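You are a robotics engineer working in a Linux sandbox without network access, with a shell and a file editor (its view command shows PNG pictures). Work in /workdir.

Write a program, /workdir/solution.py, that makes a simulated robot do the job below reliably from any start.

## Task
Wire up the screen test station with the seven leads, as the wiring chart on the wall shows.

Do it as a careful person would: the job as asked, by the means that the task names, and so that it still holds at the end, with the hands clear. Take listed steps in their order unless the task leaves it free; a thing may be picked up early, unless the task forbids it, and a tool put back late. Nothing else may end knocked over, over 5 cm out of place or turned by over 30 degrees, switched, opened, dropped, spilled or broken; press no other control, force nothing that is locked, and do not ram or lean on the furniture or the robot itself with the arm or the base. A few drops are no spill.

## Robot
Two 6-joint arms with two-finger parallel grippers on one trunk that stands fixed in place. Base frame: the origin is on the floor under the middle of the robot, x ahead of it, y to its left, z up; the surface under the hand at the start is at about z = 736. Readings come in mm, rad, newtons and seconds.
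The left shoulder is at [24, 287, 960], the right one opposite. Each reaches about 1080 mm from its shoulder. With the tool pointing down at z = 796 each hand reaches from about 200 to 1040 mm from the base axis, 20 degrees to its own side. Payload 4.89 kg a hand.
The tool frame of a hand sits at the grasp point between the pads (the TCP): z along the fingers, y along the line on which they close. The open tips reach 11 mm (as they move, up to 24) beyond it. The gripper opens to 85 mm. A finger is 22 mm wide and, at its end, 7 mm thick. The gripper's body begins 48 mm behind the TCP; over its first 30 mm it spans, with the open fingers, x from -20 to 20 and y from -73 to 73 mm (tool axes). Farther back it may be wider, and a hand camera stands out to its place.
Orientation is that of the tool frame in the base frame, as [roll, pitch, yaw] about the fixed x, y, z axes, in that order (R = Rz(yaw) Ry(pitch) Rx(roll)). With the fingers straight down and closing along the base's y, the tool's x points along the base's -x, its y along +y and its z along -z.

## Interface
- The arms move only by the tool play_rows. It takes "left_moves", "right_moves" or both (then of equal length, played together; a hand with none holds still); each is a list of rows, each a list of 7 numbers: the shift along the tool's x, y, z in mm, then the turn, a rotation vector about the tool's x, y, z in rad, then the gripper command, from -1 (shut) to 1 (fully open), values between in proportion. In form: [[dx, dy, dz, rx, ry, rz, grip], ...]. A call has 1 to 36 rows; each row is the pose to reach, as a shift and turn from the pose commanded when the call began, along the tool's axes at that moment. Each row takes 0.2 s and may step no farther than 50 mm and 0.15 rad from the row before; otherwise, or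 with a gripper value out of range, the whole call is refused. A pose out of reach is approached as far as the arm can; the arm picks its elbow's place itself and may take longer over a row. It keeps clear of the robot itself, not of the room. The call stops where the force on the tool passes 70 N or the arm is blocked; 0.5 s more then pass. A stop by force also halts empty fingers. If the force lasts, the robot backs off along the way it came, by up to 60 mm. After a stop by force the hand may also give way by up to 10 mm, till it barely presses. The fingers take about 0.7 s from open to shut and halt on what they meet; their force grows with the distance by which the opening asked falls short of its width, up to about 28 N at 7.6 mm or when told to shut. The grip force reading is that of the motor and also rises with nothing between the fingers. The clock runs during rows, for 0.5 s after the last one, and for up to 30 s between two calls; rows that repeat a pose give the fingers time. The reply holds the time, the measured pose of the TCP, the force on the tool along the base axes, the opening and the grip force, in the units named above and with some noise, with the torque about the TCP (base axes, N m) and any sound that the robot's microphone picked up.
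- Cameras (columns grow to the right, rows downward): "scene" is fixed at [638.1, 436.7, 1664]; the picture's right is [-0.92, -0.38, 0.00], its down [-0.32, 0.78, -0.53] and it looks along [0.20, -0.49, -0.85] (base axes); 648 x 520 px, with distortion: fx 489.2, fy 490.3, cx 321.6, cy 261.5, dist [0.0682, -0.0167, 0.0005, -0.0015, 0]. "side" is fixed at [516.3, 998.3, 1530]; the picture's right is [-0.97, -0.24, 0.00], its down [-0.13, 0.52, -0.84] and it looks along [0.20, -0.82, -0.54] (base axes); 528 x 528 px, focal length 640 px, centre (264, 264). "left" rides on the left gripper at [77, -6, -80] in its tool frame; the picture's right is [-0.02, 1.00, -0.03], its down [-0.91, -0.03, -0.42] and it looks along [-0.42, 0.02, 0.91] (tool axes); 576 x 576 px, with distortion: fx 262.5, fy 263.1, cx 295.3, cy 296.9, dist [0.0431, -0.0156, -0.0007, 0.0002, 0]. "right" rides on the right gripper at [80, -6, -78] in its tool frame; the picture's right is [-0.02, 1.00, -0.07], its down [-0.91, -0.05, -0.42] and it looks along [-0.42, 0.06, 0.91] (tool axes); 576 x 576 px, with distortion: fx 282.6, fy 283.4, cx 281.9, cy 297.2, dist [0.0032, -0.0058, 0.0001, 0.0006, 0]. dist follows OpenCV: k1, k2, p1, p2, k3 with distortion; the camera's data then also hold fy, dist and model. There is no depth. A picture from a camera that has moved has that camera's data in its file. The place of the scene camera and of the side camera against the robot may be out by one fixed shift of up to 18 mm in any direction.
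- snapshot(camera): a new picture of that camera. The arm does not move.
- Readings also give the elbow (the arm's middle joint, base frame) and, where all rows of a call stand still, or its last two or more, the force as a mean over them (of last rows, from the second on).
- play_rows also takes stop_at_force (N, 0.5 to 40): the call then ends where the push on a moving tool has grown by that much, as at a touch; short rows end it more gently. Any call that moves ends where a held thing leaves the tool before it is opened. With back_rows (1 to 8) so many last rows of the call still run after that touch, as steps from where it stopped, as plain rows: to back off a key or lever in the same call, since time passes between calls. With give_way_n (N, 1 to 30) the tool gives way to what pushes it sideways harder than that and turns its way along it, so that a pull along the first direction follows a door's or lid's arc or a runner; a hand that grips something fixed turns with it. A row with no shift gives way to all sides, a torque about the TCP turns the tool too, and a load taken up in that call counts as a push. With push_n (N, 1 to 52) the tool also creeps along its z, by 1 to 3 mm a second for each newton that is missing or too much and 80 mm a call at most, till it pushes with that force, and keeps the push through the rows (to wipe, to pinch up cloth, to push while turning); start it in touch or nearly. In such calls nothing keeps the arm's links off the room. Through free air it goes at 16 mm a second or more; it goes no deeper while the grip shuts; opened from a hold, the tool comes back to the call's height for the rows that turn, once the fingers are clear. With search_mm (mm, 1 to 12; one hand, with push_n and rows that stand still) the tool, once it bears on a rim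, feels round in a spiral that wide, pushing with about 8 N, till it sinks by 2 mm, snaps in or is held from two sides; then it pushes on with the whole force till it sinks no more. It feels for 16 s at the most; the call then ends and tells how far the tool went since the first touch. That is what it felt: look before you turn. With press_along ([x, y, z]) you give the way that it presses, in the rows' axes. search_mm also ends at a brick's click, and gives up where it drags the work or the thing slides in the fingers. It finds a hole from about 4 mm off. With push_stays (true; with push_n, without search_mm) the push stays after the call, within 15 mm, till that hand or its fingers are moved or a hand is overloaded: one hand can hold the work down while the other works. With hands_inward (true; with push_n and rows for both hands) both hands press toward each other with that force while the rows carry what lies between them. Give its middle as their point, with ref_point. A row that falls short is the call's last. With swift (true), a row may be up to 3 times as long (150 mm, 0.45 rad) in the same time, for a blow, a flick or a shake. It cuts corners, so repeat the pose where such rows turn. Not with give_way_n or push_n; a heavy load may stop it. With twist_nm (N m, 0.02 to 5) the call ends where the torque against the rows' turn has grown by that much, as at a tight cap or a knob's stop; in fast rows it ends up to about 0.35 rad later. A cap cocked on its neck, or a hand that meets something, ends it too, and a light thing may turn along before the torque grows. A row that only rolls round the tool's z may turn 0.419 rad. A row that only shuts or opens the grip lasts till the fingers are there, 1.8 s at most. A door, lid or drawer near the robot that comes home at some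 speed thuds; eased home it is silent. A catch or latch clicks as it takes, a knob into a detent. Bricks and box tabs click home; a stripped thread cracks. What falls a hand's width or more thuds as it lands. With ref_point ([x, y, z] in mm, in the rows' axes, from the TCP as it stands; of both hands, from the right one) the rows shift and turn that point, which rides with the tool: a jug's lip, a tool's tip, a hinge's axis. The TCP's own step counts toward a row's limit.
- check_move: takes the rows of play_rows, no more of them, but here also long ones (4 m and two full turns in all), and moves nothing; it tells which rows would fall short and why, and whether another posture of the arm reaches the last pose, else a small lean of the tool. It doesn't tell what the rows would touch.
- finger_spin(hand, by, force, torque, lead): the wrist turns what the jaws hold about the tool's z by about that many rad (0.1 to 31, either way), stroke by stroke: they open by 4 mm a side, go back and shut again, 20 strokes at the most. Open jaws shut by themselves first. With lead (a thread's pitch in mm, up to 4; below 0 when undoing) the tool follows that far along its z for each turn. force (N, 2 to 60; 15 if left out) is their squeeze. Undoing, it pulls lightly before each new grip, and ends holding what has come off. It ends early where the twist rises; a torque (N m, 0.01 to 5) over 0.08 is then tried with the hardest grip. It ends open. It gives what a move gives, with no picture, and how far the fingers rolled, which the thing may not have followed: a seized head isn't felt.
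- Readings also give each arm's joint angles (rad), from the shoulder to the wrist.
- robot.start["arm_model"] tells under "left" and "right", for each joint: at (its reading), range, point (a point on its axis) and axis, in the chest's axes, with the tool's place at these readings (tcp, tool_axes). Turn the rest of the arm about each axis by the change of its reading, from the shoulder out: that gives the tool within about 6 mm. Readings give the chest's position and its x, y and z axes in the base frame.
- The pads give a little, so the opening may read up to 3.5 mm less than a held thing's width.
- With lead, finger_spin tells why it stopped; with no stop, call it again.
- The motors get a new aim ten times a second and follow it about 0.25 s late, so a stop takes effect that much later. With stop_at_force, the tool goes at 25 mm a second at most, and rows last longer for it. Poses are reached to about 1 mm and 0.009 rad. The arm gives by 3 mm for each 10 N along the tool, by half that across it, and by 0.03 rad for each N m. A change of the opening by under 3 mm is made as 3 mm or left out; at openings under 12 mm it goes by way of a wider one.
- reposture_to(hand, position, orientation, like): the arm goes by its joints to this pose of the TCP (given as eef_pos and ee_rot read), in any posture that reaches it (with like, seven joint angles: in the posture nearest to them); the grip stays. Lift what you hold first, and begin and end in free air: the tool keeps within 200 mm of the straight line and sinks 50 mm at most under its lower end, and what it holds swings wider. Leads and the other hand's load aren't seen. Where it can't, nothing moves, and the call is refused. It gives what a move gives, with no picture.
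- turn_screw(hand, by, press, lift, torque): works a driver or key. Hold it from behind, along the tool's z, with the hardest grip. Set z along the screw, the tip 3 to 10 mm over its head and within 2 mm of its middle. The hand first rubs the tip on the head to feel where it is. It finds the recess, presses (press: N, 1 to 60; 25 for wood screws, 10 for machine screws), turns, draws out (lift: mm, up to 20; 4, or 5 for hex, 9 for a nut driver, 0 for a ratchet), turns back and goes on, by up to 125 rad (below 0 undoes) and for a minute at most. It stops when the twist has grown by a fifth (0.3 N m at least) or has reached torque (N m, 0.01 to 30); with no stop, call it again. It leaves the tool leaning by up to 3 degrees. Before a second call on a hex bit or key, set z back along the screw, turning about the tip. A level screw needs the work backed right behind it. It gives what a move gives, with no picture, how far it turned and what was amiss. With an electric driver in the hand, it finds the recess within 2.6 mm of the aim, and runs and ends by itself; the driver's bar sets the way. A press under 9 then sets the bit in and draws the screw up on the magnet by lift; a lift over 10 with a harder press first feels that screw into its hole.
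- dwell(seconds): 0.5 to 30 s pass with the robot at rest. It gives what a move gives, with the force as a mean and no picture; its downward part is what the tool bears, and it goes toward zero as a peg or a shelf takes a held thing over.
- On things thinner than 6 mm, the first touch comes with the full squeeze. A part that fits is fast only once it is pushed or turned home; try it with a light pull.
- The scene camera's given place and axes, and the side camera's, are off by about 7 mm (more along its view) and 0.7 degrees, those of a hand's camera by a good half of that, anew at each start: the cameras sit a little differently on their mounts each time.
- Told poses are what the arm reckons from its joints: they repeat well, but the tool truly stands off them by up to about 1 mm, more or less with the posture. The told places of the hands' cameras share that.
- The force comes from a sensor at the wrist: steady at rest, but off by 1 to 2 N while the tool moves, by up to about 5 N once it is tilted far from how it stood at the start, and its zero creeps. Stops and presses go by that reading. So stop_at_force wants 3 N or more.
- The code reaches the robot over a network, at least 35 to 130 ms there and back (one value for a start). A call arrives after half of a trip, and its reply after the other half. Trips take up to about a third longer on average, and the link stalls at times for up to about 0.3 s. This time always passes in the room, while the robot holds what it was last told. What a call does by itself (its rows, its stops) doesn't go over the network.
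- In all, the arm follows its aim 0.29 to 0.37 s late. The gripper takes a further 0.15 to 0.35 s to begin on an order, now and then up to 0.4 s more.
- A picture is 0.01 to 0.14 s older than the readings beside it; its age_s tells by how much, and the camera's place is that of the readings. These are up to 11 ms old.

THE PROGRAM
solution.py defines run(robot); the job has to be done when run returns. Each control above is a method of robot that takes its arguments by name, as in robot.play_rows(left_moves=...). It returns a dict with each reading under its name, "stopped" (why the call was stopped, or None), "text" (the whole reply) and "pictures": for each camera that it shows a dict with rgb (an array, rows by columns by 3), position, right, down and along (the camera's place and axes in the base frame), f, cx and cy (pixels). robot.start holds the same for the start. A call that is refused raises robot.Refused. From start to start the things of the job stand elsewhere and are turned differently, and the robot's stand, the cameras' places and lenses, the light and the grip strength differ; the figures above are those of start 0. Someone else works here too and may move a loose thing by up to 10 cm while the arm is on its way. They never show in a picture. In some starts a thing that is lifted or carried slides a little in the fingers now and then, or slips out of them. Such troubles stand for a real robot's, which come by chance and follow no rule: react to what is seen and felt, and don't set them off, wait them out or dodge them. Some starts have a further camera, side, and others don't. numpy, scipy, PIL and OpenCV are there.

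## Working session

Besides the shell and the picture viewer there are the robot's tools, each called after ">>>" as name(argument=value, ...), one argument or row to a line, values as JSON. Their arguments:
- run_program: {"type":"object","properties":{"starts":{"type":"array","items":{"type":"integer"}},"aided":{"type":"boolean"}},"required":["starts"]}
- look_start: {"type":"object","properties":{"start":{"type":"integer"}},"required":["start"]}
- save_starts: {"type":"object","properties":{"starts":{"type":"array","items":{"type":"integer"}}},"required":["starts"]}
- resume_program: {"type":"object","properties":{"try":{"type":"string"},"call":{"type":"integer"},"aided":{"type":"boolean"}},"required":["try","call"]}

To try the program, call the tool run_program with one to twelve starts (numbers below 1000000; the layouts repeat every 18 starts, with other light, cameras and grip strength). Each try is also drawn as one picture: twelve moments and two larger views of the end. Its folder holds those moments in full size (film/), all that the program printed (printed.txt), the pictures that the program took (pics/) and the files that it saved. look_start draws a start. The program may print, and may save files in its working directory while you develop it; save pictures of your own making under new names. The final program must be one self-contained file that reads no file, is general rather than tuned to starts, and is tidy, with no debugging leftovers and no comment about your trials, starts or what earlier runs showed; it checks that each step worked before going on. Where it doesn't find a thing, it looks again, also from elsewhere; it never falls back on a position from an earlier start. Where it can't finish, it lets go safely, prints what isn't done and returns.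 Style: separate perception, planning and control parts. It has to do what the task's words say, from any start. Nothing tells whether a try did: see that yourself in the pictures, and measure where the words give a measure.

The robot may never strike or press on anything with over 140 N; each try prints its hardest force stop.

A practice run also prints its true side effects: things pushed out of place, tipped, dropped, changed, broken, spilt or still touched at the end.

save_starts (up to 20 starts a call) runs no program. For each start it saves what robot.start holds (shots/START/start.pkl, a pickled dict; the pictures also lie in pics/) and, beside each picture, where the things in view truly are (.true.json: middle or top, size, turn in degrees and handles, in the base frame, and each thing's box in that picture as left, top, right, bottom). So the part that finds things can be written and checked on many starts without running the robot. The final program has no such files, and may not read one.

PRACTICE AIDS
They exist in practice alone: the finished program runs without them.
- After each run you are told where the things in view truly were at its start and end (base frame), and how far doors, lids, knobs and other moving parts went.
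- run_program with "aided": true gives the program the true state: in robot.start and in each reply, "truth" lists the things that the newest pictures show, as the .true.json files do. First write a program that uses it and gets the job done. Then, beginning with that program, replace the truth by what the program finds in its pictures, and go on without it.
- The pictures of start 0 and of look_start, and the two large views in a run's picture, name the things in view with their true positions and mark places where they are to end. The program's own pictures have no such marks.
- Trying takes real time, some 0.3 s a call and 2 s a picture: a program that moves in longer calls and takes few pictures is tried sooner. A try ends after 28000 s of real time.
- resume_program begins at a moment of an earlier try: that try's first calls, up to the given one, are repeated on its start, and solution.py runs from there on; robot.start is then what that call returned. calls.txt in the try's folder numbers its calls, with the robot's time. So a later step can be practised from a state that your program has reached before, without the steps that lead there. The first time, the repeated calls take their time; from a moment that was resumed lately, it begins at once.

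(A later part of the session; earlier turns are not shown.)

>>> run_program(
  starts=[40,41,42,43,45,46,47,48,34,35,62,67],
)

```text
start 40: the program ran to its end; ended at 5075 s after 3179 calls; force stops 2, the hardest at 100 N; side effects: none; picture: runs/029_start40/film.png
truly, at the start (base frame, mm): blue video lead middle [610.0, 254.0, 743.0]; blue plug middle [691.0, 274.0, 744.0], turned -138.0 degrees; blue plug middle [748.0, 249.0, 744.0], turned -87.0 degrees; red power lead middle [628.0, 218.0, 741.0]; red plug middle [743.0, 153.0, 745.0], turned -128.0 degrees; red plug middle [717.0, 151.0, 745.0], turned -115.0 degrees; yellow touch lead middle [557.0, 34.0, 743.0]; yellow plug middle [676.0, 61.0, 744.0], turned -84.0 degrees; yellow plug middle [674.0, 56.0, 753.0], turned -69.0 degrees; blue video lead middle [611.0, -5.0, 743.0]; blue plug middle [730.0, -41.0, 744.0], turned -113.0 degrees; blue plug middle [709.0, -82.0, 744.0], turned -116.0 degrees; red power lead middle [606.0, -219.0, 741.0]; red plug middle [677.0, -140.0, 745.0], turned -16.0 degrees; red plug middle [740.0, -195.0, 745.0], turned -64.0 degrees; green meter lead middle [519.0, -246.0, 741.0]
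truly, at the end (base frame, mm): blue video lead middle [655.0, 120.0, 759.0]; blue plug middle [761.0, 228.0, 777.0], turned -86.0 degrees; blue plug middle [770.0, 66.0, 776.0], turned -87.0 degrees; red power lead middle [667.0, 147.0, 758.0]; red plug middle [760.0, 268.0, 777.0], turned -87.0 degrees; red plug middle [772.0, 28.0, 777.0], turned -87.0 degrees; yellow touch lead middle [684.0, 85.0, 770.0]; yellow plug middle [763.0, 187.0, 777.0], turned 97.0 degrees; yellow plug middle [768.0, 105.0, 777.0], turned 94.0 degrees; blue video lead middle [638.0, -66.0, 753.0]; blue plug middle [689.0, -97.0, 748.0], turned 95.0 degrees; blue plug middle [724.0, -155.0, 744.0], turned -73.0 degrees; red power lead middle [695.0, -135.0, 757.0]; red plug middle [773.0, -12.0, 777.0], turned -86.0 degrees; red plug middle [788.0, -291.0, 777.0], turned -88.0 degrees; green meter lead middle [708.0, -204.0, 759.0]
[3179] Not done: blue lead B in the pattern generator; blue lead B in the driver B
real 7200 cpu 541

start 41: the program ran to its end; ended at 2001 s after 1288 calls; force stops 0; side effects: none; picture: runs/029_start41/film.png
truly, at the start (base frame, mm): blue video lead middle [618.0, 298.0, 743.0]; blue plug middle [750.0, 273.0, 745.0], turned -125.0 degrees; blue plug middle [713.0, 263.0, 745.0], turned -85.0 degrees; red power lead middle [660.0, 165.0, 743.0]; red plug middle [756.0, 247.0, 746.0], turned -74.0 degrees; red plug middle [783.0, 188.0, 746.0], turned -57.0 degrees; yellow touch lead middle [641.0, 66.0, 743.0]; yellow plug middle [762.0, 94.0, 745.0], turned -88.0 degrees; yellow plug middle [764.0, 48.0, 745.0], turned -88.0 degrees; blue video lead middle [661.0, 105.0, 746.0]; blue plug middle [729.0, 15.0, 746.0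], turned -173.0 degrees; blue plug middle [707.0, -11.0, 746.0], turned -170.0 degrees; red power lead middle [545.0, -20.0, 743.0]; red plug middle [663.0, -52.0, 746.0], turned -93.0 degrees; red plug middle [632.0, -104.0, 746.0], turned -139.0 degrees; green meter lead middle [582.0, -181.0, 743.0]
truly, at the end (base frame, mm): blue video lead middle [687.0, 196.0, 765.0]; blue plug middle [801.0, 259.0, 778.0], turned -91.0 degrees; blue plug middle [794.0, 97.0, 778.0], turned -94.0 degrees; red power lead middle [703.0, 213.0, 760.0]; red plug middle [802.0, 299.0, 778.0], turned -92.0 degrees; red plug middle [793.0, 59.0, 778.0], turned -95.0 degrees; yellow touch lead middle [678.0, 181.0, 756.0]; yellow plug middle [799.0, 220.0, 778.0], turned -91.0 degrees; yellow plug middle [796.0, 135.0, 778.0], turned -92.0 degrees; blue video lead middle [675.0, -121.0, 757.0]; blue plug middle [790.0, -19.0, 778.0], turned -92.0 degrees; blue plug middle [782.0, -220.0, 778.0], turned -93.0 degrees; red power lead middle [687.0, -115.0, 761.0]; red plug middle [792.0, 19.0, 778.0], turned -92.0 degrees; red plug middle [780.0, -260.0, 777.0], turned -93.0 degrees; green meter lead middle [675.0, -211.0, 759.0]
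[1288] ! steps 32
[1288] All seven leads are plugged in as the chart shows.
real 2469 cpu 210

start 42: the program ran to its end; ended at 1902 s after 1247 calls; force stops 0; side effects: none; picture: runs/029_start42/film.png
truly, at the start (base frame, mm): blue video lead middle [572.0, 199.0, 747.0]; blue plug middle [718.0, 221.0, 749.0], turned -86.0 degrees; blue plug middle [662.0, 149.0, 749.0], turned -86.0 degrees; red power lead middle [655.0, 149.0, 746.0]; red plug middle [777.0, 170.0, 749.0], turned -91.0 degrees; red plug middle [777.0, 124.0, 749.0], turned -91.0 degrees; yellow touch lead middle [569.0, -6.0, 746.0]; yellow plug middle [663.0, 58.0, 748.0], turned -75.0 degrees; yellow plug middle [707.0, -6.0, 748.0], turned -86.0 degrees; blue video lead middle [644.0, -105.0, 746.0]; blue plug middle [749.0, -34.0, 749.0], turned -70.0 degrees; blue plug middle [774.0, -145.0, 749.0], turned -111.0 degrees; red power lead middle [582.0, -147.0, 747.0]; red plug middle [675.0, -84.0, 749.0], turned -84.0 degrees; red plug middle [727.0, -177.0, 749.0], turned -90.0 degrees; green meter lead middle [636.0, -233.0, 746.0]
truly, at the end (base frame, mm): blue video lead middle [695.0, 150.0, 761.0]; blue plug middle [813.0, 230.0, 781.0], turned -90.0 degrees; blue plug middle [809.0, 69.0, 782.0], turned -93.0 degrees; red power lead middle [705.0, 152.0, 763.0]; red plug middle [815.0, 270.0, 781.0], turned -91.0 degrees; red plug middle [808.0, 30.0, 782.0], turned -92.0 degrees; yellow touch lead middle [691.0, 157.0, 764.0]; yellow plug middle [812.0, 191.0, 781.0], turned -91.0 degrees; yellow plug middle [810.0, 107.0, 782.0], turned -92.0 degrees; blue video lead middle [691.0, -149.0, 761.0]; blue plug middle [806.0, -49.0, 781.0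], turned -91.0 degrees; blue plug middle [800.0, -249.0, 781.0], turned -93.0 degrees; red power lead middle [707.0, -144.0, 763.0]; red plug middle [807.0, -10.0, 782.0], turned -91.0 degrees; red plug middle [800.0, -289.0, 782.0], turned -93.0 degrees; green meter lead middle [695.0, -235.0, 763.0]
[1247] ! steps 30
[1247] All seven leads are plugged in as the chart shows.
real 2291 cpu 163

start 43: the program ran to its end; ended at 1486 s after 976 calls; force stops 0; side effects: none; picture: runs/029_start43/film.png
truly, at the start (base frame, mm): blue video lead middle [617.0, 290.0, 745.0]; blue plug middle [716.0, 247.0, 747.0], turned -95.0 degrees; blue plug middle [745.0, 309.0, 747.0], turned -103.0 degrees; red power lead middle [651.0, 107.0, 745.0]; red plug middle [757.0, 175.0, 748.0], turned -63.0 degrees; red plug middle [778.0, 112.0, 748.0], turned -84.0 degrees; yellow touch lead middle [607.0, 45.0, 747.0]; yellow plug middle [732.0, 82.0, 747.0], turned -84.0 degrees; yellow plug middle [724.0, 38.0, 747.0], turned -80.0 degrees; blue video lead middle [587.0, -21.0, 745.0]; blue plug middle [705.0, -17.0, 747.0], turned -97.0 degrees; blue plug middle [711.0, -62.0, 747.0], turned -104.0 degrees; red power lead middle [632.0, -173.0, 744.0]; red plug middle [746.0, -125.0, 748.0], turned -60.0 degrees; red plug middle [751.0, -167.0, 748.0], turned -94.0 degrees; green meter lead middle [638.0, -241.0, 744.0]
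truly, at the end (base frame, mm): blue video lead middle [714.0, 167.0, 761.0]; blue plug middle [812.0, 90.0, 781.0], turned -91.0 degrees; blue plug middle [815.0, 251.0, 781.0], turned -94.0 degrees; red power lead middle [719.0, 170.0, 763.0]; red plug middle [816.0, 290.0, 781.0], turned -89.0 degrees; red plug middle [811.0, 50.0, 781.0], turned -93.0 degrees; yellow touch lead middle [749.0, 95.0, 766.0]; yellow plug middle [814.0, 208.0, 781.0], turned -89.0 degrees; yellow plug middle [813.0, 130.0, 781.0], turned -91.0 degrees; blue video lead middle [714.0, -99.0, 761.0]; blue plug middle [809.0, -30.0, 781.0], turned -91.0 degrees; blue plug middle [805.0, -230.0, 781.0], turned -92.0 degrees; red power lead middle [718.0, -141.0, 764.0]; red plug middle [810.0, 9.0, 781.0], turned -89.0 degrees; red plug middle [804.0, -271.0, 781.0], turned -93.0 degrees; green meter lead middle [716.0, -198.0, 762.0]
[976] ! steps 20
[976] All seven leads are plugged in as the chart shows.
real 1923 cpu 123

start 45: the program ran to its end; ended at 1208 s after 805 calls; force stops 0; side effects: none; picture: runs/029_start45/film.png
truly, at the start (base frame, mm): blue video lead middle [567.0, 195.0, 747.0]; blue plug middle [678.0, 252.0, 749.0], turned -79.0 degrees; blue plug middle [690.0, 207.0, 750.0], turned -72.0 degrees; red power lead middle [583.0, 173.0, 748.0]; red plug middle [707.0, 162.0, 750.0], turned -106.0 degrees; red plug middle [694.0, 118.0, 750.0], turned -107.0 degrees; yellow touch lead middle [645.0, 92.0, 746.0]; yellow plug middle [765.0, 51.0, 749.0], turned -127.0 degrees; yellow plug middle [737.0, 15.0, 749.0], turned -127.0 degrees; blue video lead middle [635.0, -60.0, 746.0]; blue plug middle [759.0, -60.0, 749.0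], turned -101.0 degrees; blue plug middle [751.0, -105.0, 749.0], turned -101.0 degrees; red power lead middle [540.0, -143.0, 746.0]; red plug middle [658.0, -103.0, 750.0], turned -82.0 degrees; red plug middle [665.0, -149.0, 750.0], turned -82.0 degrees; green meter lead middle [632.0, -195.0, 746.0]
truly, at the end (base frame, mm): blue video lead middle [706.0, 152.0, 763.0]; blue plug middle [823.0, 209.0, 782.0], turned -96.0 degrees; blue plug middle [808.0, 48.0, 782.0], turned -95.0 degrees; red power lead middle [710.0, 142.0, 767.0]; red plug middle [827.0, 249.0, 782.0], turned -94.0 degrees; red plug middle [805.0, 9.0, 782.0], turned -96.0 degrees; yellow touch lead middle [707.0, 147.0, 760.0]; yellow plug middle [820.0, 169.0, 782.0], turned -96.0 degrees; yellow plug middle [812.0, 87.0, 782.0], turned -95.0 degrees; blue video lead middle [678.0, -160.0, 761.0]; blue plug middle [798.0, -69.0, 782.0], turned -95.0 degrees; blue plug middle [779.0, -269.0, 782.0], turned -95.0 degrees; red power lead middle [690.0, -165.0, 766.0]; red plug middle [801.0, -31.0, 782.0], turned -94.0 degrees; red plug middle [776.0, -309.0, 782.0], turned -96.0 degrees; green meter lead middle [694.0, -226.0, 769.0]
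[805] ! steps 15
[805] All seven leads are plugged in as the chart shows.
real 1544 cpu 97

start 46: the program ran to its end; ended at 3537 s after 2245 calls; force stops 0; side effects: none; picture: runs/029_start46/film.png
truly, at the start (base frame, mm): blue video lead middle [618.0, 418.0, 758.0]; blue plug middle [737.0, 439.0, 755.0], turned -121.0 degrees; blue plug middle [700.0, 333.0, 755.0], turned -130.0 degrees; red power lead middle [548.0, 239.0, 753.0]; red plug middle [649.0, 229.0, 755.0], turned -103.0 degrees; red plug middle [672.0, 274.0, 755.0], turned -89.0 degrees; yellow touch lead middle [571.0, 117.0, 752.0]; yellow plug middle [673.0, 148.0, 754.0], turned -81.0 degrees; yellow plug middle [702.0, 141.0, 754.0], turned -71.0 degrees; blue video lead middle [575.0, 32.0, 752.0]; blue plug middle [714.0, 54.0, 755.0], turned -85.0 degrees; blue plug middle [664.0, 33.0, 755.0], turned -55.0 degrees; red power lead middle [614.0, -84.0, 754.0]; red plug middle [741.0, -44.0, 755.0], turned -74.0 degrees; red plug middle [723.0, -85.0, 755.0], turned -85.0 degrees; green meter lead middle [610.0, -149.0, 753.0]
truly, at the end (base frame, mm): blue video lead middle [674.0, 228.0, 775.0]; blue plug middle [764.0, 321.0, 787.0], turned -87.0 degrees; blue plug middle [773.0, 158.0, 787.0], turned -87.0 degrees; red power lead middle [679.0, 237.0, 779.0]; red plug middle [776.0, 120.0, 787.0], turned -87.0 degrees; red plug middle [760.0, 360.0, 788.0], turned -85.0 degrees; yellow touch lead middle [648.0, 238.0, 770.0]; yellow plug middle [766.0, 281.0, 787.0], turned -86.0 degrees; yellow plug middle [771.0, 197.0, 787.0], turned -87.0 degrees; blue video lead middle [683.0, -49.0, 770.0]; blue plug middle [780.0, 42.0, 787.0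], turned -86.0 degrees; blue plug middle [792.0, -159.0, 787.0], turned -85.0 degrees; red power lead middle [692.0, -66.0, 765.0]; red plug middle [778.0, 80.0, 787.0], turned -85.0 degrees; red plug middle [794.0, -199.0, 787.0], turned -85.0 degrees; green meter lead middle [686.0, -158.0, 767.0]
[2245] ! steps 62
[2245] All seven leads are plugged in as the chart shows.
real 4220 cpu 314

start 47: the program ran to its end; ended at 1902 s after 1226 calls; force stops 0; side effects: none; picture: runs/029_start47/film.png
truly, at the start (base frame, mm): blue video lead middle [632.0, 283.0, 741.0]; blue plug middle [731.0, 365.0, 741.0], turned -81.0 degrees; blue plug middle [746.0, 303.0, 741.0], turned -38.0 degrees; red power lead middle [681.0, 219.0, 740.0]; red plug middle [779.0, 136.0, 741.0], turned -142.0 degrees; red plug middle [745.0, 122.0, 741.0], turned -127.0 degrees; yellow touch lead middle [587.0, 104.0, 738.0]; yellow plug middle [721.0, 98.0, 740.0], turned -97.0 degrees; yellow plug middle [671.0, 26.0, 740.0], turned -147.0 degrees; blue video lead middle [606.0, -85.0, 740.0]; blue plug middle [725.0, -3.0, 741.0], turned -67.0 degrees; blue plug middle [685.0, -59.0, 742.0], turned -28.0 degrees; red power lead middle [649.0, -134.0, 738.0]; red plug middle [747.0, -162.0, 742.0], turned -111.0 degrees; red plug middle [781.0, -135.0, 741.0], turned -104.0 degrees; green meter lead middle [568.0, -289.0, 742.0]
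truly, at the end (base frame, mm): blue video lead middle [717.0, 165.0, 763.0]; blue plug middle [826.0, 241.0, 773.0], turned -92.0 degrees; blue plug middle [820.0, 78.0, 773.0], turned 88.0 degrees; red power lead middle [720.0, 151.0, 755.0]; red plug middle [827.0, 280.0, 773.0], turned -91.0 degrees; red plug middle [818.0, 40.0, 773.0], turned -93.0 degrees; yellow touch lead middle [702.0, 158.0, 760.0]; yellow plug middle [824.0, 202.0, 773.0], turned -92.0 degrees; yellow plug middle [821.0, 118.0, 773.0], turned -95.0 degrees; blue video lead middle [700.0, -133.0, 751.0]; blue plug middle [815.0, -37.0, 773.0], turned -91.0 degrees; blue plug middle [808.0, -238.0, 773.0], turned -95.0 degrees; red power lead middle [736.0, -136.0, 762.0]; red plug middle [807.0, -278.0, 774.0], turned -93.0 degrees; red plug middle [817.0, 1.0, 773.0], turned -91.0 degrees; green meter lead middle [707.0, -216.0, 756.0]
[1226] ! steps 25
[1226] All seven leads are plugged in as the chart shows.
real 2301 cpu 169

start 48: the program ran to its end; ended at 1592 s after 1091 calls; force stops 0; side effects: none; picture: runs/029_start48/film.png
truly, at the start (base frame, mm): blue video lead middle [664.0, 298.0, 747.0]; blue plug middle [793.0, 287.0, 749.0], turned -102.0 degrees; blue plug middle [766.0, 269.0, 749.0], turned -125.0 degrees; red power lead middle [575.0, 132.0, 747.0]; red plug middle [701.0, 165.0, 749.0], turned -92.0 degrees; red plug middle [684.0, 141.0, 750.0], turned -65.0 degrees; yellow touch lead middle [624.0, 86.0, 746.0]; yellow plug middle [744.0, 118.0, 748.0], turned -85.0 degrees; yellow plug middle [748.0, 72.0, 748.0], turned -85.0 degrees; blue video lead middle [543.0, 15.0, 746.0]; blue plug middle [660.0, 19.0, 749.0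], turned -126.0 degrees; blue plug middle [660.0, -16.0, 749.0], turned -78.0 degrees; red power lead middle [574.0, -158.0, 746.0]; red plug middle [689.0, -119.0, 749.0], turned -108.0 degrees; red plug middle [694.0, -179.0, 749.0], turned -67.0 degrees; green meter lead middle [612.0, -251.0, 748.0]
truly, at the end (base frame, mm): blue video lead middle [683.0, 173.0, 762.0]; blue plug middle [805.0, 251.0, 781.0], turned -92.0 degrees; blue plug middle [794.0, 89.0, 780.0], turned -95.0 degrees; red power lead middle [693.0, 175.0, 766.0]; red plug middle [808.0, 290.0, 780.0], turned -92.0 degrees; red plug middle [792.0, 51.0, 781.0], turned -95.0 degrees; yellow touch lead middle [683.0, 173.0, 758.0]; yellow plug middle [802.0, 213.0, 781.0], turned -94.0 degrees; yellow plug middle [796.0, 126.0, 780.0], turned -94.0 degrees; blue video lead middle [672.0, -115.0, 762.0]; blue plug middle [786.0, -26.0, 780.0], turned -94.0 degrees; blue plug middle [772.0, -227.0, 781.0], turned -95.0 degrees; red power lead middle [683.0, -120.0, 763.0]; red plug middle [789.0, 12.0, 781.0], turned -95.0 degrees; red plug middle [770.0, -266.0, 781.0], turned -95.0 degrees; green meter lead middle [667.0, -219.0, 761.0]
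[1091] ! steps 23
[1091] All seven leads are plugged in as the chart shows.
real 1921 cpu 128

start 34: the program ran to its end; ended at 2016 s after 1332 calls; force stops 0; side effects: none; picture: runs/029_start34/film.png
truly, at the start (base frame, mm): blue video lead middle [613.0, 225.0, 734.0]; blue plug middle [694.0, 325.0, 737.0], turned -62.0 degrees; blue plug middle [739.0, 258.0, 737.0], turned -61.0 degrees; red power lead middle [666.0, 99.0, 734.0]; red plug middle [763.0, 155.0, 738.0], turned -90.0 degrees; red plug middle [793.0, 104.0, 738.0], turned -110.0 degrees; yellow touch lead middle [590.0, 58.0, 735.0]; yellow plug middle [710.0, 134.0, 738.0], turned -41.0 degrees; yellow plug middle [700.0, -23.0, 737.0], turned -106.0 degrees; blue video lead middle [628.0, -46.0, 737.0]; blue plug middle [747.0, -7.0, 740.0], turned -46.0 degrees; blue plug middle [742.0, -106.0, 737.0], turned -108.0 degrees; red power lead middle [617.0, -180.0, 739.0]; red plug middle [743.0, -168.0, 738.0], turned -82.0 degrees; red plug middle [720.0, -125.0, 738.0], turned -72.0 degrees; green meter lead middle [624.0, -197.0, 734.0]
truly, at the end (base frame, mm): blue video lead middle [685.0, 132.0, 754.0]; blue plug middle [805.0, 210.0, 771.0], turned -91.0 degrees; blue plug middle [800.0, 51.0, 771.0], turned -92.0 degrees; red power lead middle [696.0, 127.0, 751.0]; red plug middle [806.0, 251.0, 771.0], turned -89.0 degrees; red plug middle [799.0, 11.0, 771.0], turned -92.0 degrees; yellow touch lead middle [684.0, 149.0, 751.0]; yellow plug middle [803.0, 169.0, 771.0], turned -92.0 degrees; yellow plug middle [801.0, 91.0, 771.0], turned -92.0 degrees; blue video lead middle [682.0, -157.0, 749.0]; blue plug middle [796.0, -70.0,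 771.0], turned -91.0 degrees; blue plug middle [789.0, -269.0, 771.0], turned -93.0 degrees; red power lead middle [716.0, -194.0, 758.0]; red plug middle [788.0, -310.0, 771.0], turned -93.0 degrees; red plug middle [797.0, -29.0, 771.0], turned -92.0 degrees; green meter lead middle [686.0, -253.0, 747.0]
[1332] ! steps 30
[1332] All seven leads are plugged in as the chart shows.
real 2406 cpu 180

start 35: the program ran to its end; ended at 2001 s after 1291 calls; force stops 0; side effects: none; picture: runs/029_start35/film.png
truly, at the start (base frame, mm): blue video lead middle [637.0, 295.0, 738.0]; blue plug middle [741.0, 344.0, 741.0], turned -90.0 degrees; blue plug middle [771.0, 275.0, 741.0], turned -102.0 degrees; red power lead middle [615.0, 124.0, 739.0]; red plug middle [721.0, 196.0, 742.0], turned -66.0 degrees; red plug middle [739.0, 111.0, 742.0], turned -95.0 degrees; yellow touch lead middle [593.0, 51.0, 741.0]; yellow plug middle [669.0, 31.0, 741.0], turned -140.0 degrees; yellow plug middle [730.0, 58.0, 741.0], turned -109.0 degrees; blue video lead middle [597.0, -45.0, 738.0]; blue plug middle [716.0, -63.0, 741.0], turned -112.0 degrees; blue plug middle [713.0, -88.0, 741.0], turned -90.0 degrees; red power lead middle [575.0, -113.0, 738.0]; red plug middle [699.0, -131.0, 742.0], turned -109.0 degrees; red plug middle [684.0, -174.0, 742.0], turned -109.0 degrees; green meter lead middle [484.0, -90.0, 740.0]
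truly, at the end (base frame, mm): blue video lead middle [712.0, 169.0, 755.0]; blue plug middle [825.0, 227.0, 774.0], turned -95.0 degrees; blue plug middle [811.0, 67.0, 775.0], turned -95.0 degrees; red power lead middle [720.0, 164.0, 755.0]; red plug middle [829.0, 267.0, 775.0], turned -94.0 degrees; red plug middle [807.0, 28.0, 774.0], turned -96.0 degrees; yellow touch lead middle [707.0, 163.0, 757.0]; yellow plug middle [815.0, 107.0, 775.0], turned -95.0 degrees; yellow plug middle [822.0, 185.0, 775.0], turned -95.0 degrees; blue video lead middle [682.0, -131.0, 753.0]; blue plug middle [800.0, -52.0, 775.0], turned -95.0 degrees; blue plug middle [781.0, -251.0, 775.0], turned -97.0 degrees; red power lead middle [692.0, -147.0, 756.0]; red plug middle [804.0, -13.0, 774.0], turned -95.0 degrees; red plug middle [778.0, -292.0, 775.0], turned -96.0 degrees; green meter lead middle [676.0, -232.0, 754.0]
[1291] ! steps 32
[1291] All seven leads are plugged in as the chart shows.
real 2480 cpu 208

start 62: the program ran to its end; ended at 1680 s after 1074 calls; force stops 0; side effects: none; picture: runs/029_start62/film.png
truly, at the start (base frame, mm): blue video lead middle [675.0, 291.0, 746.0]; blue plug middle [792.0, 365.0, 748.0], turned -43.0 degrees; blue plug middle [746.0, 353.0, 748.0], turned -37.0 degrees; red power lead middle [615.0, 230.0, 746.0]; red plug middle [734.0, 205.0, 749.0], turned -112.0 degrees; red plug middle [729.0, 181.0, 749.0], turned -105.0 degrees; yellow touch lead middle [610.0, 152.0, 745.0]; yellow plug middle [739.0, 117.0, 748.0], turned -100.0 degrees; yellow plug middle [699.0, 85.0, 748.0], turned -110.0 degrees; blue video lead middle [640.0, 10.0, 746.0]; blue plug middle [761.0, 32.0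, 748.0], turned -89.0 degrees; blue plug middle [764.0, -14.0, 748.0], turned -86.0 degrees; red power lead middle [566.0, -30.0, 745.0]; red plug middle [689.0, -10.0, 749.0], turned -93.0 degrees; red plug middle [688.0, -59.0, 749.0], turned -92.0 degrees; green meter lead middle [502.0, -178.0, 745.0]
truly, at the end (base frame, mm): blue video lead middle [710.0, 208.0, 765.0]; blue plug middle [811.0, 116.0, 781.0], turned -91.0 degrees; blue plug middle [812.0, 278.0, 781.0], turned -90.0 degrees; red power lead middle [705.0, 196.0, 764.0]; red plug middle [811.0, 317.0, 781.0], turned -88.0 degrees; red plug middle [811.0, 77.0, 781.0], turned -91.0 degrees; yellow touch lead middle [692.0, 190.0, 761.0]; yellow plug middle [812.0, 237.0, 781.0], turned -89.0 degrees; yellow plug middle [811.0, 155.0, 781.0], turned -90.0 degrees; blue video lead middle [700.0, -99.0, 760.0]; blue plug middle [811.0, -1.0, 781.0], turned -90.0 degrees; blue plug middle [810.0, -202.0, 781.0], turned -90.0 degrees; red power lead middle [712.0, -103.0, 766.0]; red plug middle [811.0, 37.0, 781.0], turned -89.0 degrees; red plug middle [810.0, -242.0, 781.0], turned -93.0 degrees; green meter lead middle [703.0, -197.0, 761.0]
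[1074] ! steps 25
[1074] All seven leads are plugged in as the chart shows.
real 1946 cpu 142

start 67: the program ran to its end; ended at 1630 s after 1106 calls; force stops 0; side effects: none; picture: runs/029_start67/film.png
truly, at the start (base frame, mm): blue video lead middle [636.0, 187.0, 743.0]; blue plug middle [725.0, 255.0, 746.0], turned -88.0 degrees; blue plug middle [760.0, 229.0, 746.0], turned -59.0 degrees; red power lead middle [624.0, 69.0, 744.0]; red plug middle [742.0, 108.0, 746.0], turned -81.0 degrees; red plug middle [747.0, 64.0, 746.0], turned -83.0 degrees; yellow touch lead middle [596.0, 42.0, 744.0]; yellow plug middle [721.0, 22.0, 746.0], turned -110.0 degrees; yellow plug middle [698.0, -28.0, 745.0], turned -109.0 degrees; blue video lead middle [637.0, -69.0, 743.0]; blue plug middle [754.0, -140.0, 746.0], turned -131.0 degrees; blue plug middle [715.0, -132.0, 746.0], turned -104.0 degrees; red power lead middle [582.0, -148.0, 743.0]; red plug middle [704.0, -170.0, 746.0], turned -111.0 degrees; red plug middle [688.0, -213.0, 746.0], turned -111.0 degrees; green meter lead middle [497.0, -321.0, 745.0]
truly, at the end (base frame, mm): blue video lead middle [709.0, 135.0, 762.0]; blue plug middle [815.0, 177.0, 778.0], turned -97.0 degrees; blue plug middle [797.0, 15.0, 778.0], turned -97.0 degrees; red power lead middle [700.0, 105.0, 758.0]; red plug middle [820.0, 216.0, 778.0], turned -95.0 degrees; red plug middle [792.0, -23.0, 778.0], turned -97.0 degrees; yellow touch lead middle [701.0, 125.0, 762.0]; yellow plug middle [811.0, 137.0, 779.0], turned -96.0 degrees; yellow plug middle [801.0, 54.0, 778.0], turned -97.0 degrees; blue video lead middle [663.0, -181.0, 756.0]; blue plug middle [784.0, -100.0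, 778.0], turned -96.0 degrees; blue plug middle [761.0, -300.0, 778.0], turned -97.0 degrees; red power lead middle [675.0, -186.0, 760.0]; red plug middle [788.0, -62.0, 778.0], turned -94.0 degrees; red plug middle [756.0, -339.0, 778.0], turned -99.0 degrees; green meter lead middle [667.0, -260.0, 761.0]
[1106] ! steps 25
[1106] All seven leads are plugged in as the chart shows.
real 1980 cpu 133
```

```bash
cd /workdir && wc -l src/*.py && cat src/40_planning.py
```

```text
   31 src/00_head.py
  153 src/10_geometry.py
  159 src/20_panels.py
  247 src/30_leads.py
  249 src/35_station.py
  334 src/40_planning.py
  238 src/50_control.py
  309 src/60_job.py
 1720 total


# --------------------------------------------------------------------------------------
# Planning
# --------------------------------------------------------------------------------------

LEAN = 12.0             # forward lean of the fingers, which keeps the hand off the devices
MOST_LEAN = 24.0        # of the fingers against a plug, beyond which the camera would meet the cords
TURN_LIMIT = 115.0      # how far the wrist turns the tool from straight ahead
TRAVEL_HEIGHT = 135.0   # of the TCP over the table, clear of the devices
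CARRY_HEIGHT = 62.0     # of a held plug over the table, clear of the plugs that are in
CORD_SLACK = 320.0      # how far a lead's ends may be apart without a pull
LOOP_DEPTH = 228.0      # how far from the devices a plugged lead hangs
TWIST_HEIGHT = 200.0    # of a held plug over the table, at which its cord hangs down from it
WALL_ROOM = 70.0        # how far the wrist may pass the last socket toward the side wall


@dataclass
class Hold:
    """A place to pinch, so far from a plug's middle toward its tip. marks are points on what is pinched."""
    along: float
    point: np.ndarray
    heading: float
    width: float
    top: float
    marks: np.ndarray
    firm: bool = False
    roll: float = 0.0

    @property
    def on_cord(self):
        return self.along < -BODY_LENGTH / 2


@dataclass
class Grasp:
    """A pose of the tool around a plug or its cord. Only a firm one serves to plug in.

    With an entry (a shift in the tool's axes) the fingers come down there, shut, and push
    the cords that hang over the plug aside before they open.
    """
    position: np.ndarray
    axes: np.ndarray
    opening: float
    hold: Hold = None
    firm: bool = False
    cost: float = 0.0
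    entry: np.ndarray = None

    def carried(self, origin, axes):
        """This grasp, moved along with its thing."""
        return replace(self, position=origin + axes @ self.position, axes=axes @ self.axes,
                       hold=replace(self.hold, marks=origin + self.hold.marks @ axes.T))


def panel_poses(hand, outer, inner):
    """Camera places and tool axes that show the sockets between two points from all sides."""
    side = side_of(hand)
    for share, yaw, pitch, roll in ((0.85, 0, 35, 0), (0.7, -40, 35, 0), (0.6, -30, 20, 30), (0.5, 0, 10, 0),
                                    (0.5, 0, 42, 0), (0.4, 30, 20, -30), (0.4, 45, 35, 0), (0.3, 15, 30, 25),
                                    (0.3, -15, 30, -25), (0.1, 0, 35, 0)):
        axes = tool_frame(side * yaw, pitch, side * roll)
        yield outer + share * (inner - outer) + 10 * UP - axes @ [-86.0, 0.0, 175.0], axes


def survey_poses(station, hand, round_):
    """Poses that overlook a hand's half of the table, other ones in each round; the last is its rest."""
    back, shift, height, lean = ((200, 0, 290, 5), (150, 60, 260, 0), (260, -50, 220, 20))[round_ % 3]
    places = [(back, 110 + shift, height, lean), (back, 330 + shift, height, lean), (480, 260, 380, 5)]
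    return [(station.point(-back, side_of(hand) * left, height), tool_frame(station.yaw, lean))
            for back, left, height, lean in places]


def close_poses(station, hand, plug):
    """Poses that show a plug from both sides and then from above."""
    ahead, left, _ = station.local(plug.centre)
    return [(station.point(ahead - back, max(left + side_of(hand) * aside, station.right_end - WALL_ROOM), 195),
             tool_frame(station.yaw, 5)) for back, aside in ((115, -140), (115, 140), (35, 0))]


def inspection_poses(station, hand, sockets):
    """Poses that look straight down on the plugs in these sockets, and then the hand's rest."""
    lanes = [station.lane(socket) for socket in sockets]
    lefts = np.linspace(min(lanes) - WALL_ROOM, max(lanes) + WALL_ROOM, 3 + int(np.ptp(lanes) / 65))
    return [*((station.point(-48, left, 195), tool_frame(station.yaw, 5)) for left in lefts),
            survey_poses(station, hand, 0)[-1]]


def tool_pose(held, plug):
    """The tool's pose that brings a held plug to where plug is."""
    axes = plug.axes @ held.axes.T
    return plug.centre - axes @ held.centre, axes


def stretch(hand, plug):
    """The arm's overreach when it holds a plug there."""
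    return overreach(hand, plug.centre + 20 * UP, tool_frame(plug.angles[0], LEAN))


def hindrance(station, ends, plug):
    """How much the lead with these ends, dragged to its sockets and plugged in, hinders taking a loose plug."""
    lanes = [station.lane(socket) for socket in station.sockets_of(ends[0].lead)]
    ahead, left, _ = station.local(plug.centre)
    turns = np.linspace(0, np.pi, 90)
    distance = np.hypot(ahead + LOOP_DEPTH * np.sin(turns),
                        left - np.mean(lanes) - np.ptp(lanes) / 2 * np.cos(turns)).min()
    lanes += [station.local(end.plug.centre)[1] for end in ends]
    crossed = min(lanes) < left < max(lanes) and ahead > -LOOP_DEPTH
    return (max(ramp(distance, 45, 10), 0.4 * crossed) * (1 + ramp(ahead, -130, -180))
            + 2.5 * ramp(distance, 65, 35) * ramp(ahead, -85, -45))


def first_lead(station, ends):
    """The lead to work on: one that is half in, else the first in the order that buries plugs least.
    A lead that keeps failing waits for the others."""
    leads = {end.lead: [other for other in ends if other.lead == end.lead] for end in ends if end.seen}
    ranks = {lead: (sum(end.tries for end in own) // 6, len(own), -sum(end.seen for end in own))
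             for lead, own in leads.items()}
    due = [lead for lead in leads if ranks[lead] == min(ranks.values())]
    waiting = [end for lead in due for end in leads[lead]]
    harm = np.array([[hindrance(station, leads[lead], end.plug) for end in waiting] for lead in due])
    places = np.array(list(itertools.permutations(range(len(due)))))
    earlier = places[:, :, None] < places[:, None, [due.index(end.lead) for end in waiting]]
    place = places[np.sum((earlier * harm).sum(axis=1) ** 1.5, axis=1).argmin()]
    print("order", [due[k][0][0] + due[k][1][0] for k in np.argsort(place)], [(due[i][0][0] + e.lead[0][0] + e.lead[1][0], round(harm[i, j], 1)) for i in range(len(due)) for j, e in enumerate(waiting) if place[i] < place[due.index(e.lead)] and harm[i, j] > 0.45])  #D
    return due[place.argmin()]


def next_step(station, ends):
    """The end to take next and its socket, such that a lead's two plugs need not pass each other."""
    lead = first_lead(station, ends)
    own, sockets = [end for end in ends if end.lead == lead and end.seen], station.sockets_of(lead)

    def cost(step):
        end, socket = step
        total, side = 70.0 * end.tries + 30.0 * end.hardship, 1 if socket is sockets[0] else -1
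        for mate in (mate for mate in own if mate is not end):
            across = end.plug.axes[:, 1] + mate.plug.axes[:, 1] + station.axes[:, 1]
            crossed = side * (end.plug.centre - mate.plug.centre) @ across < 0
            ahead, left, _ = station.local(mate.plug.centre)
            total += 400 * crossed - np.clip(side * (station.lane(socket) - left), 0, 150) + 0.3 * ahead
        return total

    return min(((end, socket) for end in own for socket in sockets if not socket.filled), key=cost)


def best_hand(station, plug, socket):
    """The hand that best reaches a plug, and its socket too if it can."""
    def cost(hand):
        if hand not in station.hands(socket):
            return 1000 * (stretch(hand, plug) > 0) + 500 + stretch(hand, plug)
        worst = max(stretch(hand, plug), stretch(hand, station.seat(socket, hand)))
        return 1000 * (stretch(hand, plug) > 0) + 500 * (worst > 0) + worst

    return min(HANDS, key=cost)


def hand_hits(points, position, axes, opening):
    """Whether the hand or its camera meets any of the points on its way down to this pose."""
    x, y, z = ((points - position) @ axes).T
    rise = fingertip_reach(opening) - z
    depth = np.interp(rise, [36, 42, 88, 100], [12.5, 22, 22, 42])
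    width = opening / 2 + np.interp(rise, [16, 22, 36, 42, 52, 92], [9, 15, 17, 26, 40, 66])
    camera = (x > 0) & (x < 118) & (np.abs(y) < 35) & (z < -55)
    return np.any(camera | (rise > -2) & (np.abs(x) < depth) & (np.abs(y) < width))


def toward_wall(station, position, axes):
    """How far the wrist stands too near the side wall, for poses of the tool; negative if it has room."""
    return station.right_end - WALL_ROOM - 15 - station.local(position - WRIST_LENGTH * axes[:, 2])[..., 1]


def lowest_fingertip(axes, opening):
    """How far the lowest corner of the fingers lies below the TCP."""
    return np.abs(axes[2]) @ [11.0, opening / 2 + 7.0, fingertip_reach(opening)]


def holds(plug, views, table):
    """The places where a plug or its cord may be pinched."""
    yaw, pitch, roll = plug.angles
    level = -48 < pitch < 15 and abs(yaw) < TURN_LIMIT and plug.quality > 0.6
    body = plug.solids()[0]
    places = [(along, 0.0) for along in (-3, -6.5, -10, 5, 13)]
    if level and 15 < abs(roll) < 45:
        places += [(along, np.sign(roll) * min(0.6 * abs(roll), 25)) for along in (-6.5, -10)]
    for along, tilt in places:
        yield Hold(along, plug.along(along), yaw, np.ptp(body @ frame(yaw, 0, tilt)[:, 1]), body[:, 2].max(),
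                   plug.marks(), level and along < 0 and (abs(roll) <= 15 or tilt != 0), tilt)
    course, seen = trace_cord(plug, views, table, 36)
    for at in range(1, 30, 2):
        near, far = (slice(max(at - count, 0), at + count + 1) for count in (3, 6))
        way = course[near][0] - course[near][-1]
        heading = np.degrees(np.arctan2(way[1], way[0]))
        if seen[near].mean() > 0.2:
            yield Hold(-BODY_LENGTH / 2 - RELIEF_LENGTH - 4 * at, course[at], heading, 8.0, course[near, 2].max() + 3,
                       np.vstack([course[far] + aside * frame(heading)[:, 1] for aside in (-1.5, 0, 1.5)]))


def clutter(views, plug, fingertips, axes):
    """What takes up the fingers' plane over their tips: each cell's rise and its place across the
    fingers, and whether anything but the plug's body is there, and anything of another colour."""
    rises, xs, ys = np.arange(-2, 50, 2.0), span(11, 2.2), span(48)
    points = np.vstack([lattice(fingertips - rise * axes[:, 2], axes[:, 0], xs, axes[:, 1], ys) for rise in rises])
    seen = []
    for view in views:
        elsewhere = np.ones_like(view.value)
        view.blank(elsewhere, replace(plug, scale=1.1 * plug.scale).solids()[0])
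        free = np.dstack([view.busy, view.coloured - view.masks[plug.colour]]) < 0.5 * view.clear[..., None]
        seen.append(view.sample(np.dstack([free, elsewhere]), points) > 0.5)
    empty, not_foreign, off_body = np.moveaxis(np.any(seen, axis=0).reshape(len(rises), len(xs), len(ys), 3), -1, 0)
    return rises, ys, off_body & ~empty | ~not_foreign, ~not_foreign


def is_overlaid(plug, views):
    """Whether a cord lies over a plug's tip or just before it."""
    level = lattice(plug.centre, plug.axes[:, 0], np.arange(21, 36.0),
                    frame(plug.angles[0])[:, 1], span(plug.size[0] / 2))
    points = np.vstack([level + rise * UP for rise in np.arange(6, 36, 2.0)])
    return np.sum(np.min([view.sample(view.coloured, points) for view in views], axis=0) > 0.5) > 40


def ways_down(cells, width, top):
    """Yields (opening, entry, cost) for the ways to get the fingers round a thing of that width,
    whose top they clear by that rise."""
    rises, ys, anything, foreign = cells
    beside, low, high = np.abs(ys) - width / 2, rises < max(top - 6, 1), rises > top - 2

    def blocked(levels, under, between):
        return (anything[levels].any(axis=0)[:, under].sum() + foreign[levels].any(axis=0)[:, between].sum()) * 0.73

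    parting = min((blocked(high, (np.abs(ys - aside) < 10) & (beside > 1), np.abs(ys - aside) < 10)
                   + 0.8 + abs(abs(aside) - 20) / 30, aside) for aside in np.arange(-38, 39, 2.0))
    for spare in (3.5, 2.2):
        under, tight = (beside > spare - 0.3) & (beside < spare + 8), (3.5 - spare) / 2
        for levels, entry, cost in ((rises > -3, None, 0.0), (low, np.array([0, parting[1], -top]), parting[0])):
            yield width + 2 * spare, entry, (cost + tight + blocked(levels, under, [])
                                             + blocked(levels, [], beside < 2) / 3)


def approaches(plug, hold):
    """Tool axes to take a hold with, best first: (axes, whether the grasp is firm, cost)."""
    yaw = hold.heading if abs(hold.heading) < TURN_LIMIT else wrap(hold.heading + 180)
    pitch = plug.angles[1]
    if hold.roll:
        for lean in (6, 14, 22):
            yield frame(yaw, pitch, hold.roll) @ tool_frame(0, max(lean, min(-pitch, MOST_LEAN))), True, 1 + lean / 8
        return
    yield tool_frame(yaw, np.clip(0, LEAN + pitch, MOST_LEAN + pitch) if hold.firm else 4.0), hold.firm, 0.0
    yield tool_frame(yaw, MOST_LEAN), hold.firm and not plug.is_round and pitch > -5, 1.5
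    for roll in (22, -22):
        yield tool_frame(yaw, LEAN, roll), False, 3.5 + 20 * hold.on_cord


def finger_hazards(station, loose):
    """Points that the fingers had better miss, with a cost: the metal tips of these loose plugs,
    and the stiff start of each seated plug's cord."""
    tips = [plug.along(along) + side * (plug.size[0] / 2 - 3) * plug.axes[:, 1]
            for plug in loose for along in (16, 21) for side in (-1, 1)]
    roots = [([plug.along(-back) for plug in station.seated()], 3.5) for back in (27, 31, 35)]
    return [(np.reshape(points, (-1, 3)), cost) for points, cost in [(tips, 6.0), *roots]]


def plan_grasp(plug, views, station, hand, end, others):
    """The best grasp whose fingers come down beside an end's plug on nothing else, or None."""
    obstacles, overlaid, on_edge, grasps = station.obstacles(), is_overlaid(plug, views), abs(plug.angles[2]) > 45, []
    hazards = finger_hazards(station, others)
    for hold in holds(plug, views, station.table[hand]):
        reach, floor = fingertip_reach(hold.width), station.table[hand] + (-0.4 if hold.roll else 0.6)
        for axes, firm, cost in approaches(plug, hold):
            headroom = hold.point[2] - floor - lowest_fingertip(axes, hold.width + 7)
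            position = hold.point + min(headroom / -axes[2, 2], 7.0 + 4 * hold.on_cord - reach) * axes[:, 2]
            if (overreach(hand, position, axes) > 12 or hand_hits(obstacles, position, axes, hold.width + 7)
                    or toward_wall(station, position, axes) > 0):
                continue
            cost += 6 * (not firm) + 4 * end.failed_holds.count(hold.along)
            cost += 1 - hold.along / 40 + 2 * on_edge if hold.on_cord else abs(hold.along + 3) / 8
            cells = clutter(views, plug, position + reach * axes[:, 2], axes)
            top = (hold.top + 1.3 - position[2] + lowest_fingertip(axes, hold.width)) / -axes[2, 2]
            for opening, entry, way in ways_down(cells, hold.width, top):
                if entry is None:
                    way += 1.5 * overlaid
                elif abs(axes[2, 1]) > 0.1 or hand_hits(obstacles, position + axes @ entry, axes, 0):
                    continue
                else:
                    way += 14 * end.drags
                way += sum(harm * hand_hits(points, position, axes, opening) for points, harm in hazards)
                grasps.append(Grasp(position, axes, opening, hold, firm, cost + way, entry))
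            break
    print("grasps", overlaid, " ".join("%d:%s" % (h, "/".join("%.1f" % min([g.cost for g in grasps if g.hold.along == h and (g.entry is None) == e] or [99]) for e in (True, False))) for h in dict.fromkeys(g.hold.along for g in grasps)))  #D
    return min(grasps, key=lambda grasp: grasp.cost, default=None)


def grasp_behind(plug):
    """The grasp on the strain relief of a plug in its socket, from which the fingers push on its body."""
    yaw, pitch, _ = plug.angles
    axes = tool_frame(yaw, max(pitch, 0) + 2)
    return Grasp(plug.along(-BODY_LENGTH / 2 - 13.5) + (11 - fingertip_reach(0)) * axes[:, 2], axes, plug.size[0] + 8)


def plan_put_down(station, views, hand, held, start, end, anchor, socket):
    """The tool's pose that lays an end's plug, now held at start, on a clear spot on the way to its socket,
    turned toward the devices. anchor is the lead's other end."""
    points, room, floor_room = table_map(views, station)
    axes = tool_pose(held, start)[1]
    yaw, _, roll = start.angles
    tool_yaw = yaw_of(axes)
    turn = np.clip(tool_yaw + np.clip(yaw, -25, 25) - yaw, -TURN_LIMIT, TURN_LIMIT) - tool_yaw
    tip_over = -40.0 * np.sign(roll) * start.is_rolled
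    axes = frame(yaw + turn, 0, tip_over) @ frame(-yaw) @ tool_frame(tool_yaw, 8.0)
    positions = points - axes @ held.centre
    positions[..., 2] = station.table[hand] + lowest_fingertip(axes, held.size[0] + 7) + 1.5

    def distance(place):
        return np.linalg.norm((points - place)[..., :2], axis=-1)

    ahead, left, _ = np.moveaxis(station.local(points), -1, 0)
    cost = (3 * np.maximum(24 - room, 0) + np.maximum(38 - room, 0) + 5 * np.maximum(28 - floor_room, 0)
            + 5 * np.maximum(distance(anchor) - CORD_SLACK, 0) + 2 * np.maximum(60 - distance(anchor), 0)
            + 50 * np.maximum(overreach(hand, positions, axes), 0)
            + 50 * np.maximum(toward_wall(station, positions - TRAVEL_HEIGHT * axes[:, 2], axes), 0)
            + sum(70 * ramp(distance(place), 50, 20) for place in end.bad_places[-7:])
            + 0.6 * distance(start.centre) + 3 * np.maximum(ahead + 90, 0) + 0.5 * np.maximum(-110 - ahead, 0)
            + 5 * np.maximum(station.local(positions)[..., 0] + 80, 0)
            + (0.3 if hand in station.hands(socket) else 1.0) * np.abs(left - station.lane(socket)))
    print("park", station.local(points.reshape(-1, 3)[cost.argmin()]), room.ravel()[cost.argmin()], floor_room.ravel()[cost.argmin()], round(turn), tip_over)  #D
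    return positions.reshape(-1, 3)[cost.argmin()], axes


def plan_twist(station, position, axes, end, anchor):
    """The pose, high over this one and turned the way that the cord curls, which leaves a twist in a held
    lead. That rolls a plug over which its cord keeps on edge. Now and then the other way is tried."""
    way = np.sign((anchor - position) @ station.axes[:, 1]) * (-1) ** (end.tippings // 4)
    yaw = yaw_of(axes) + np.clip(145 * way - yaw_of(axes), -170, 170)
    return np.append(position[:2], station.origin[2] + TWIST_HEIGHT + 20), tool_frame(yaw, LEAN)
```

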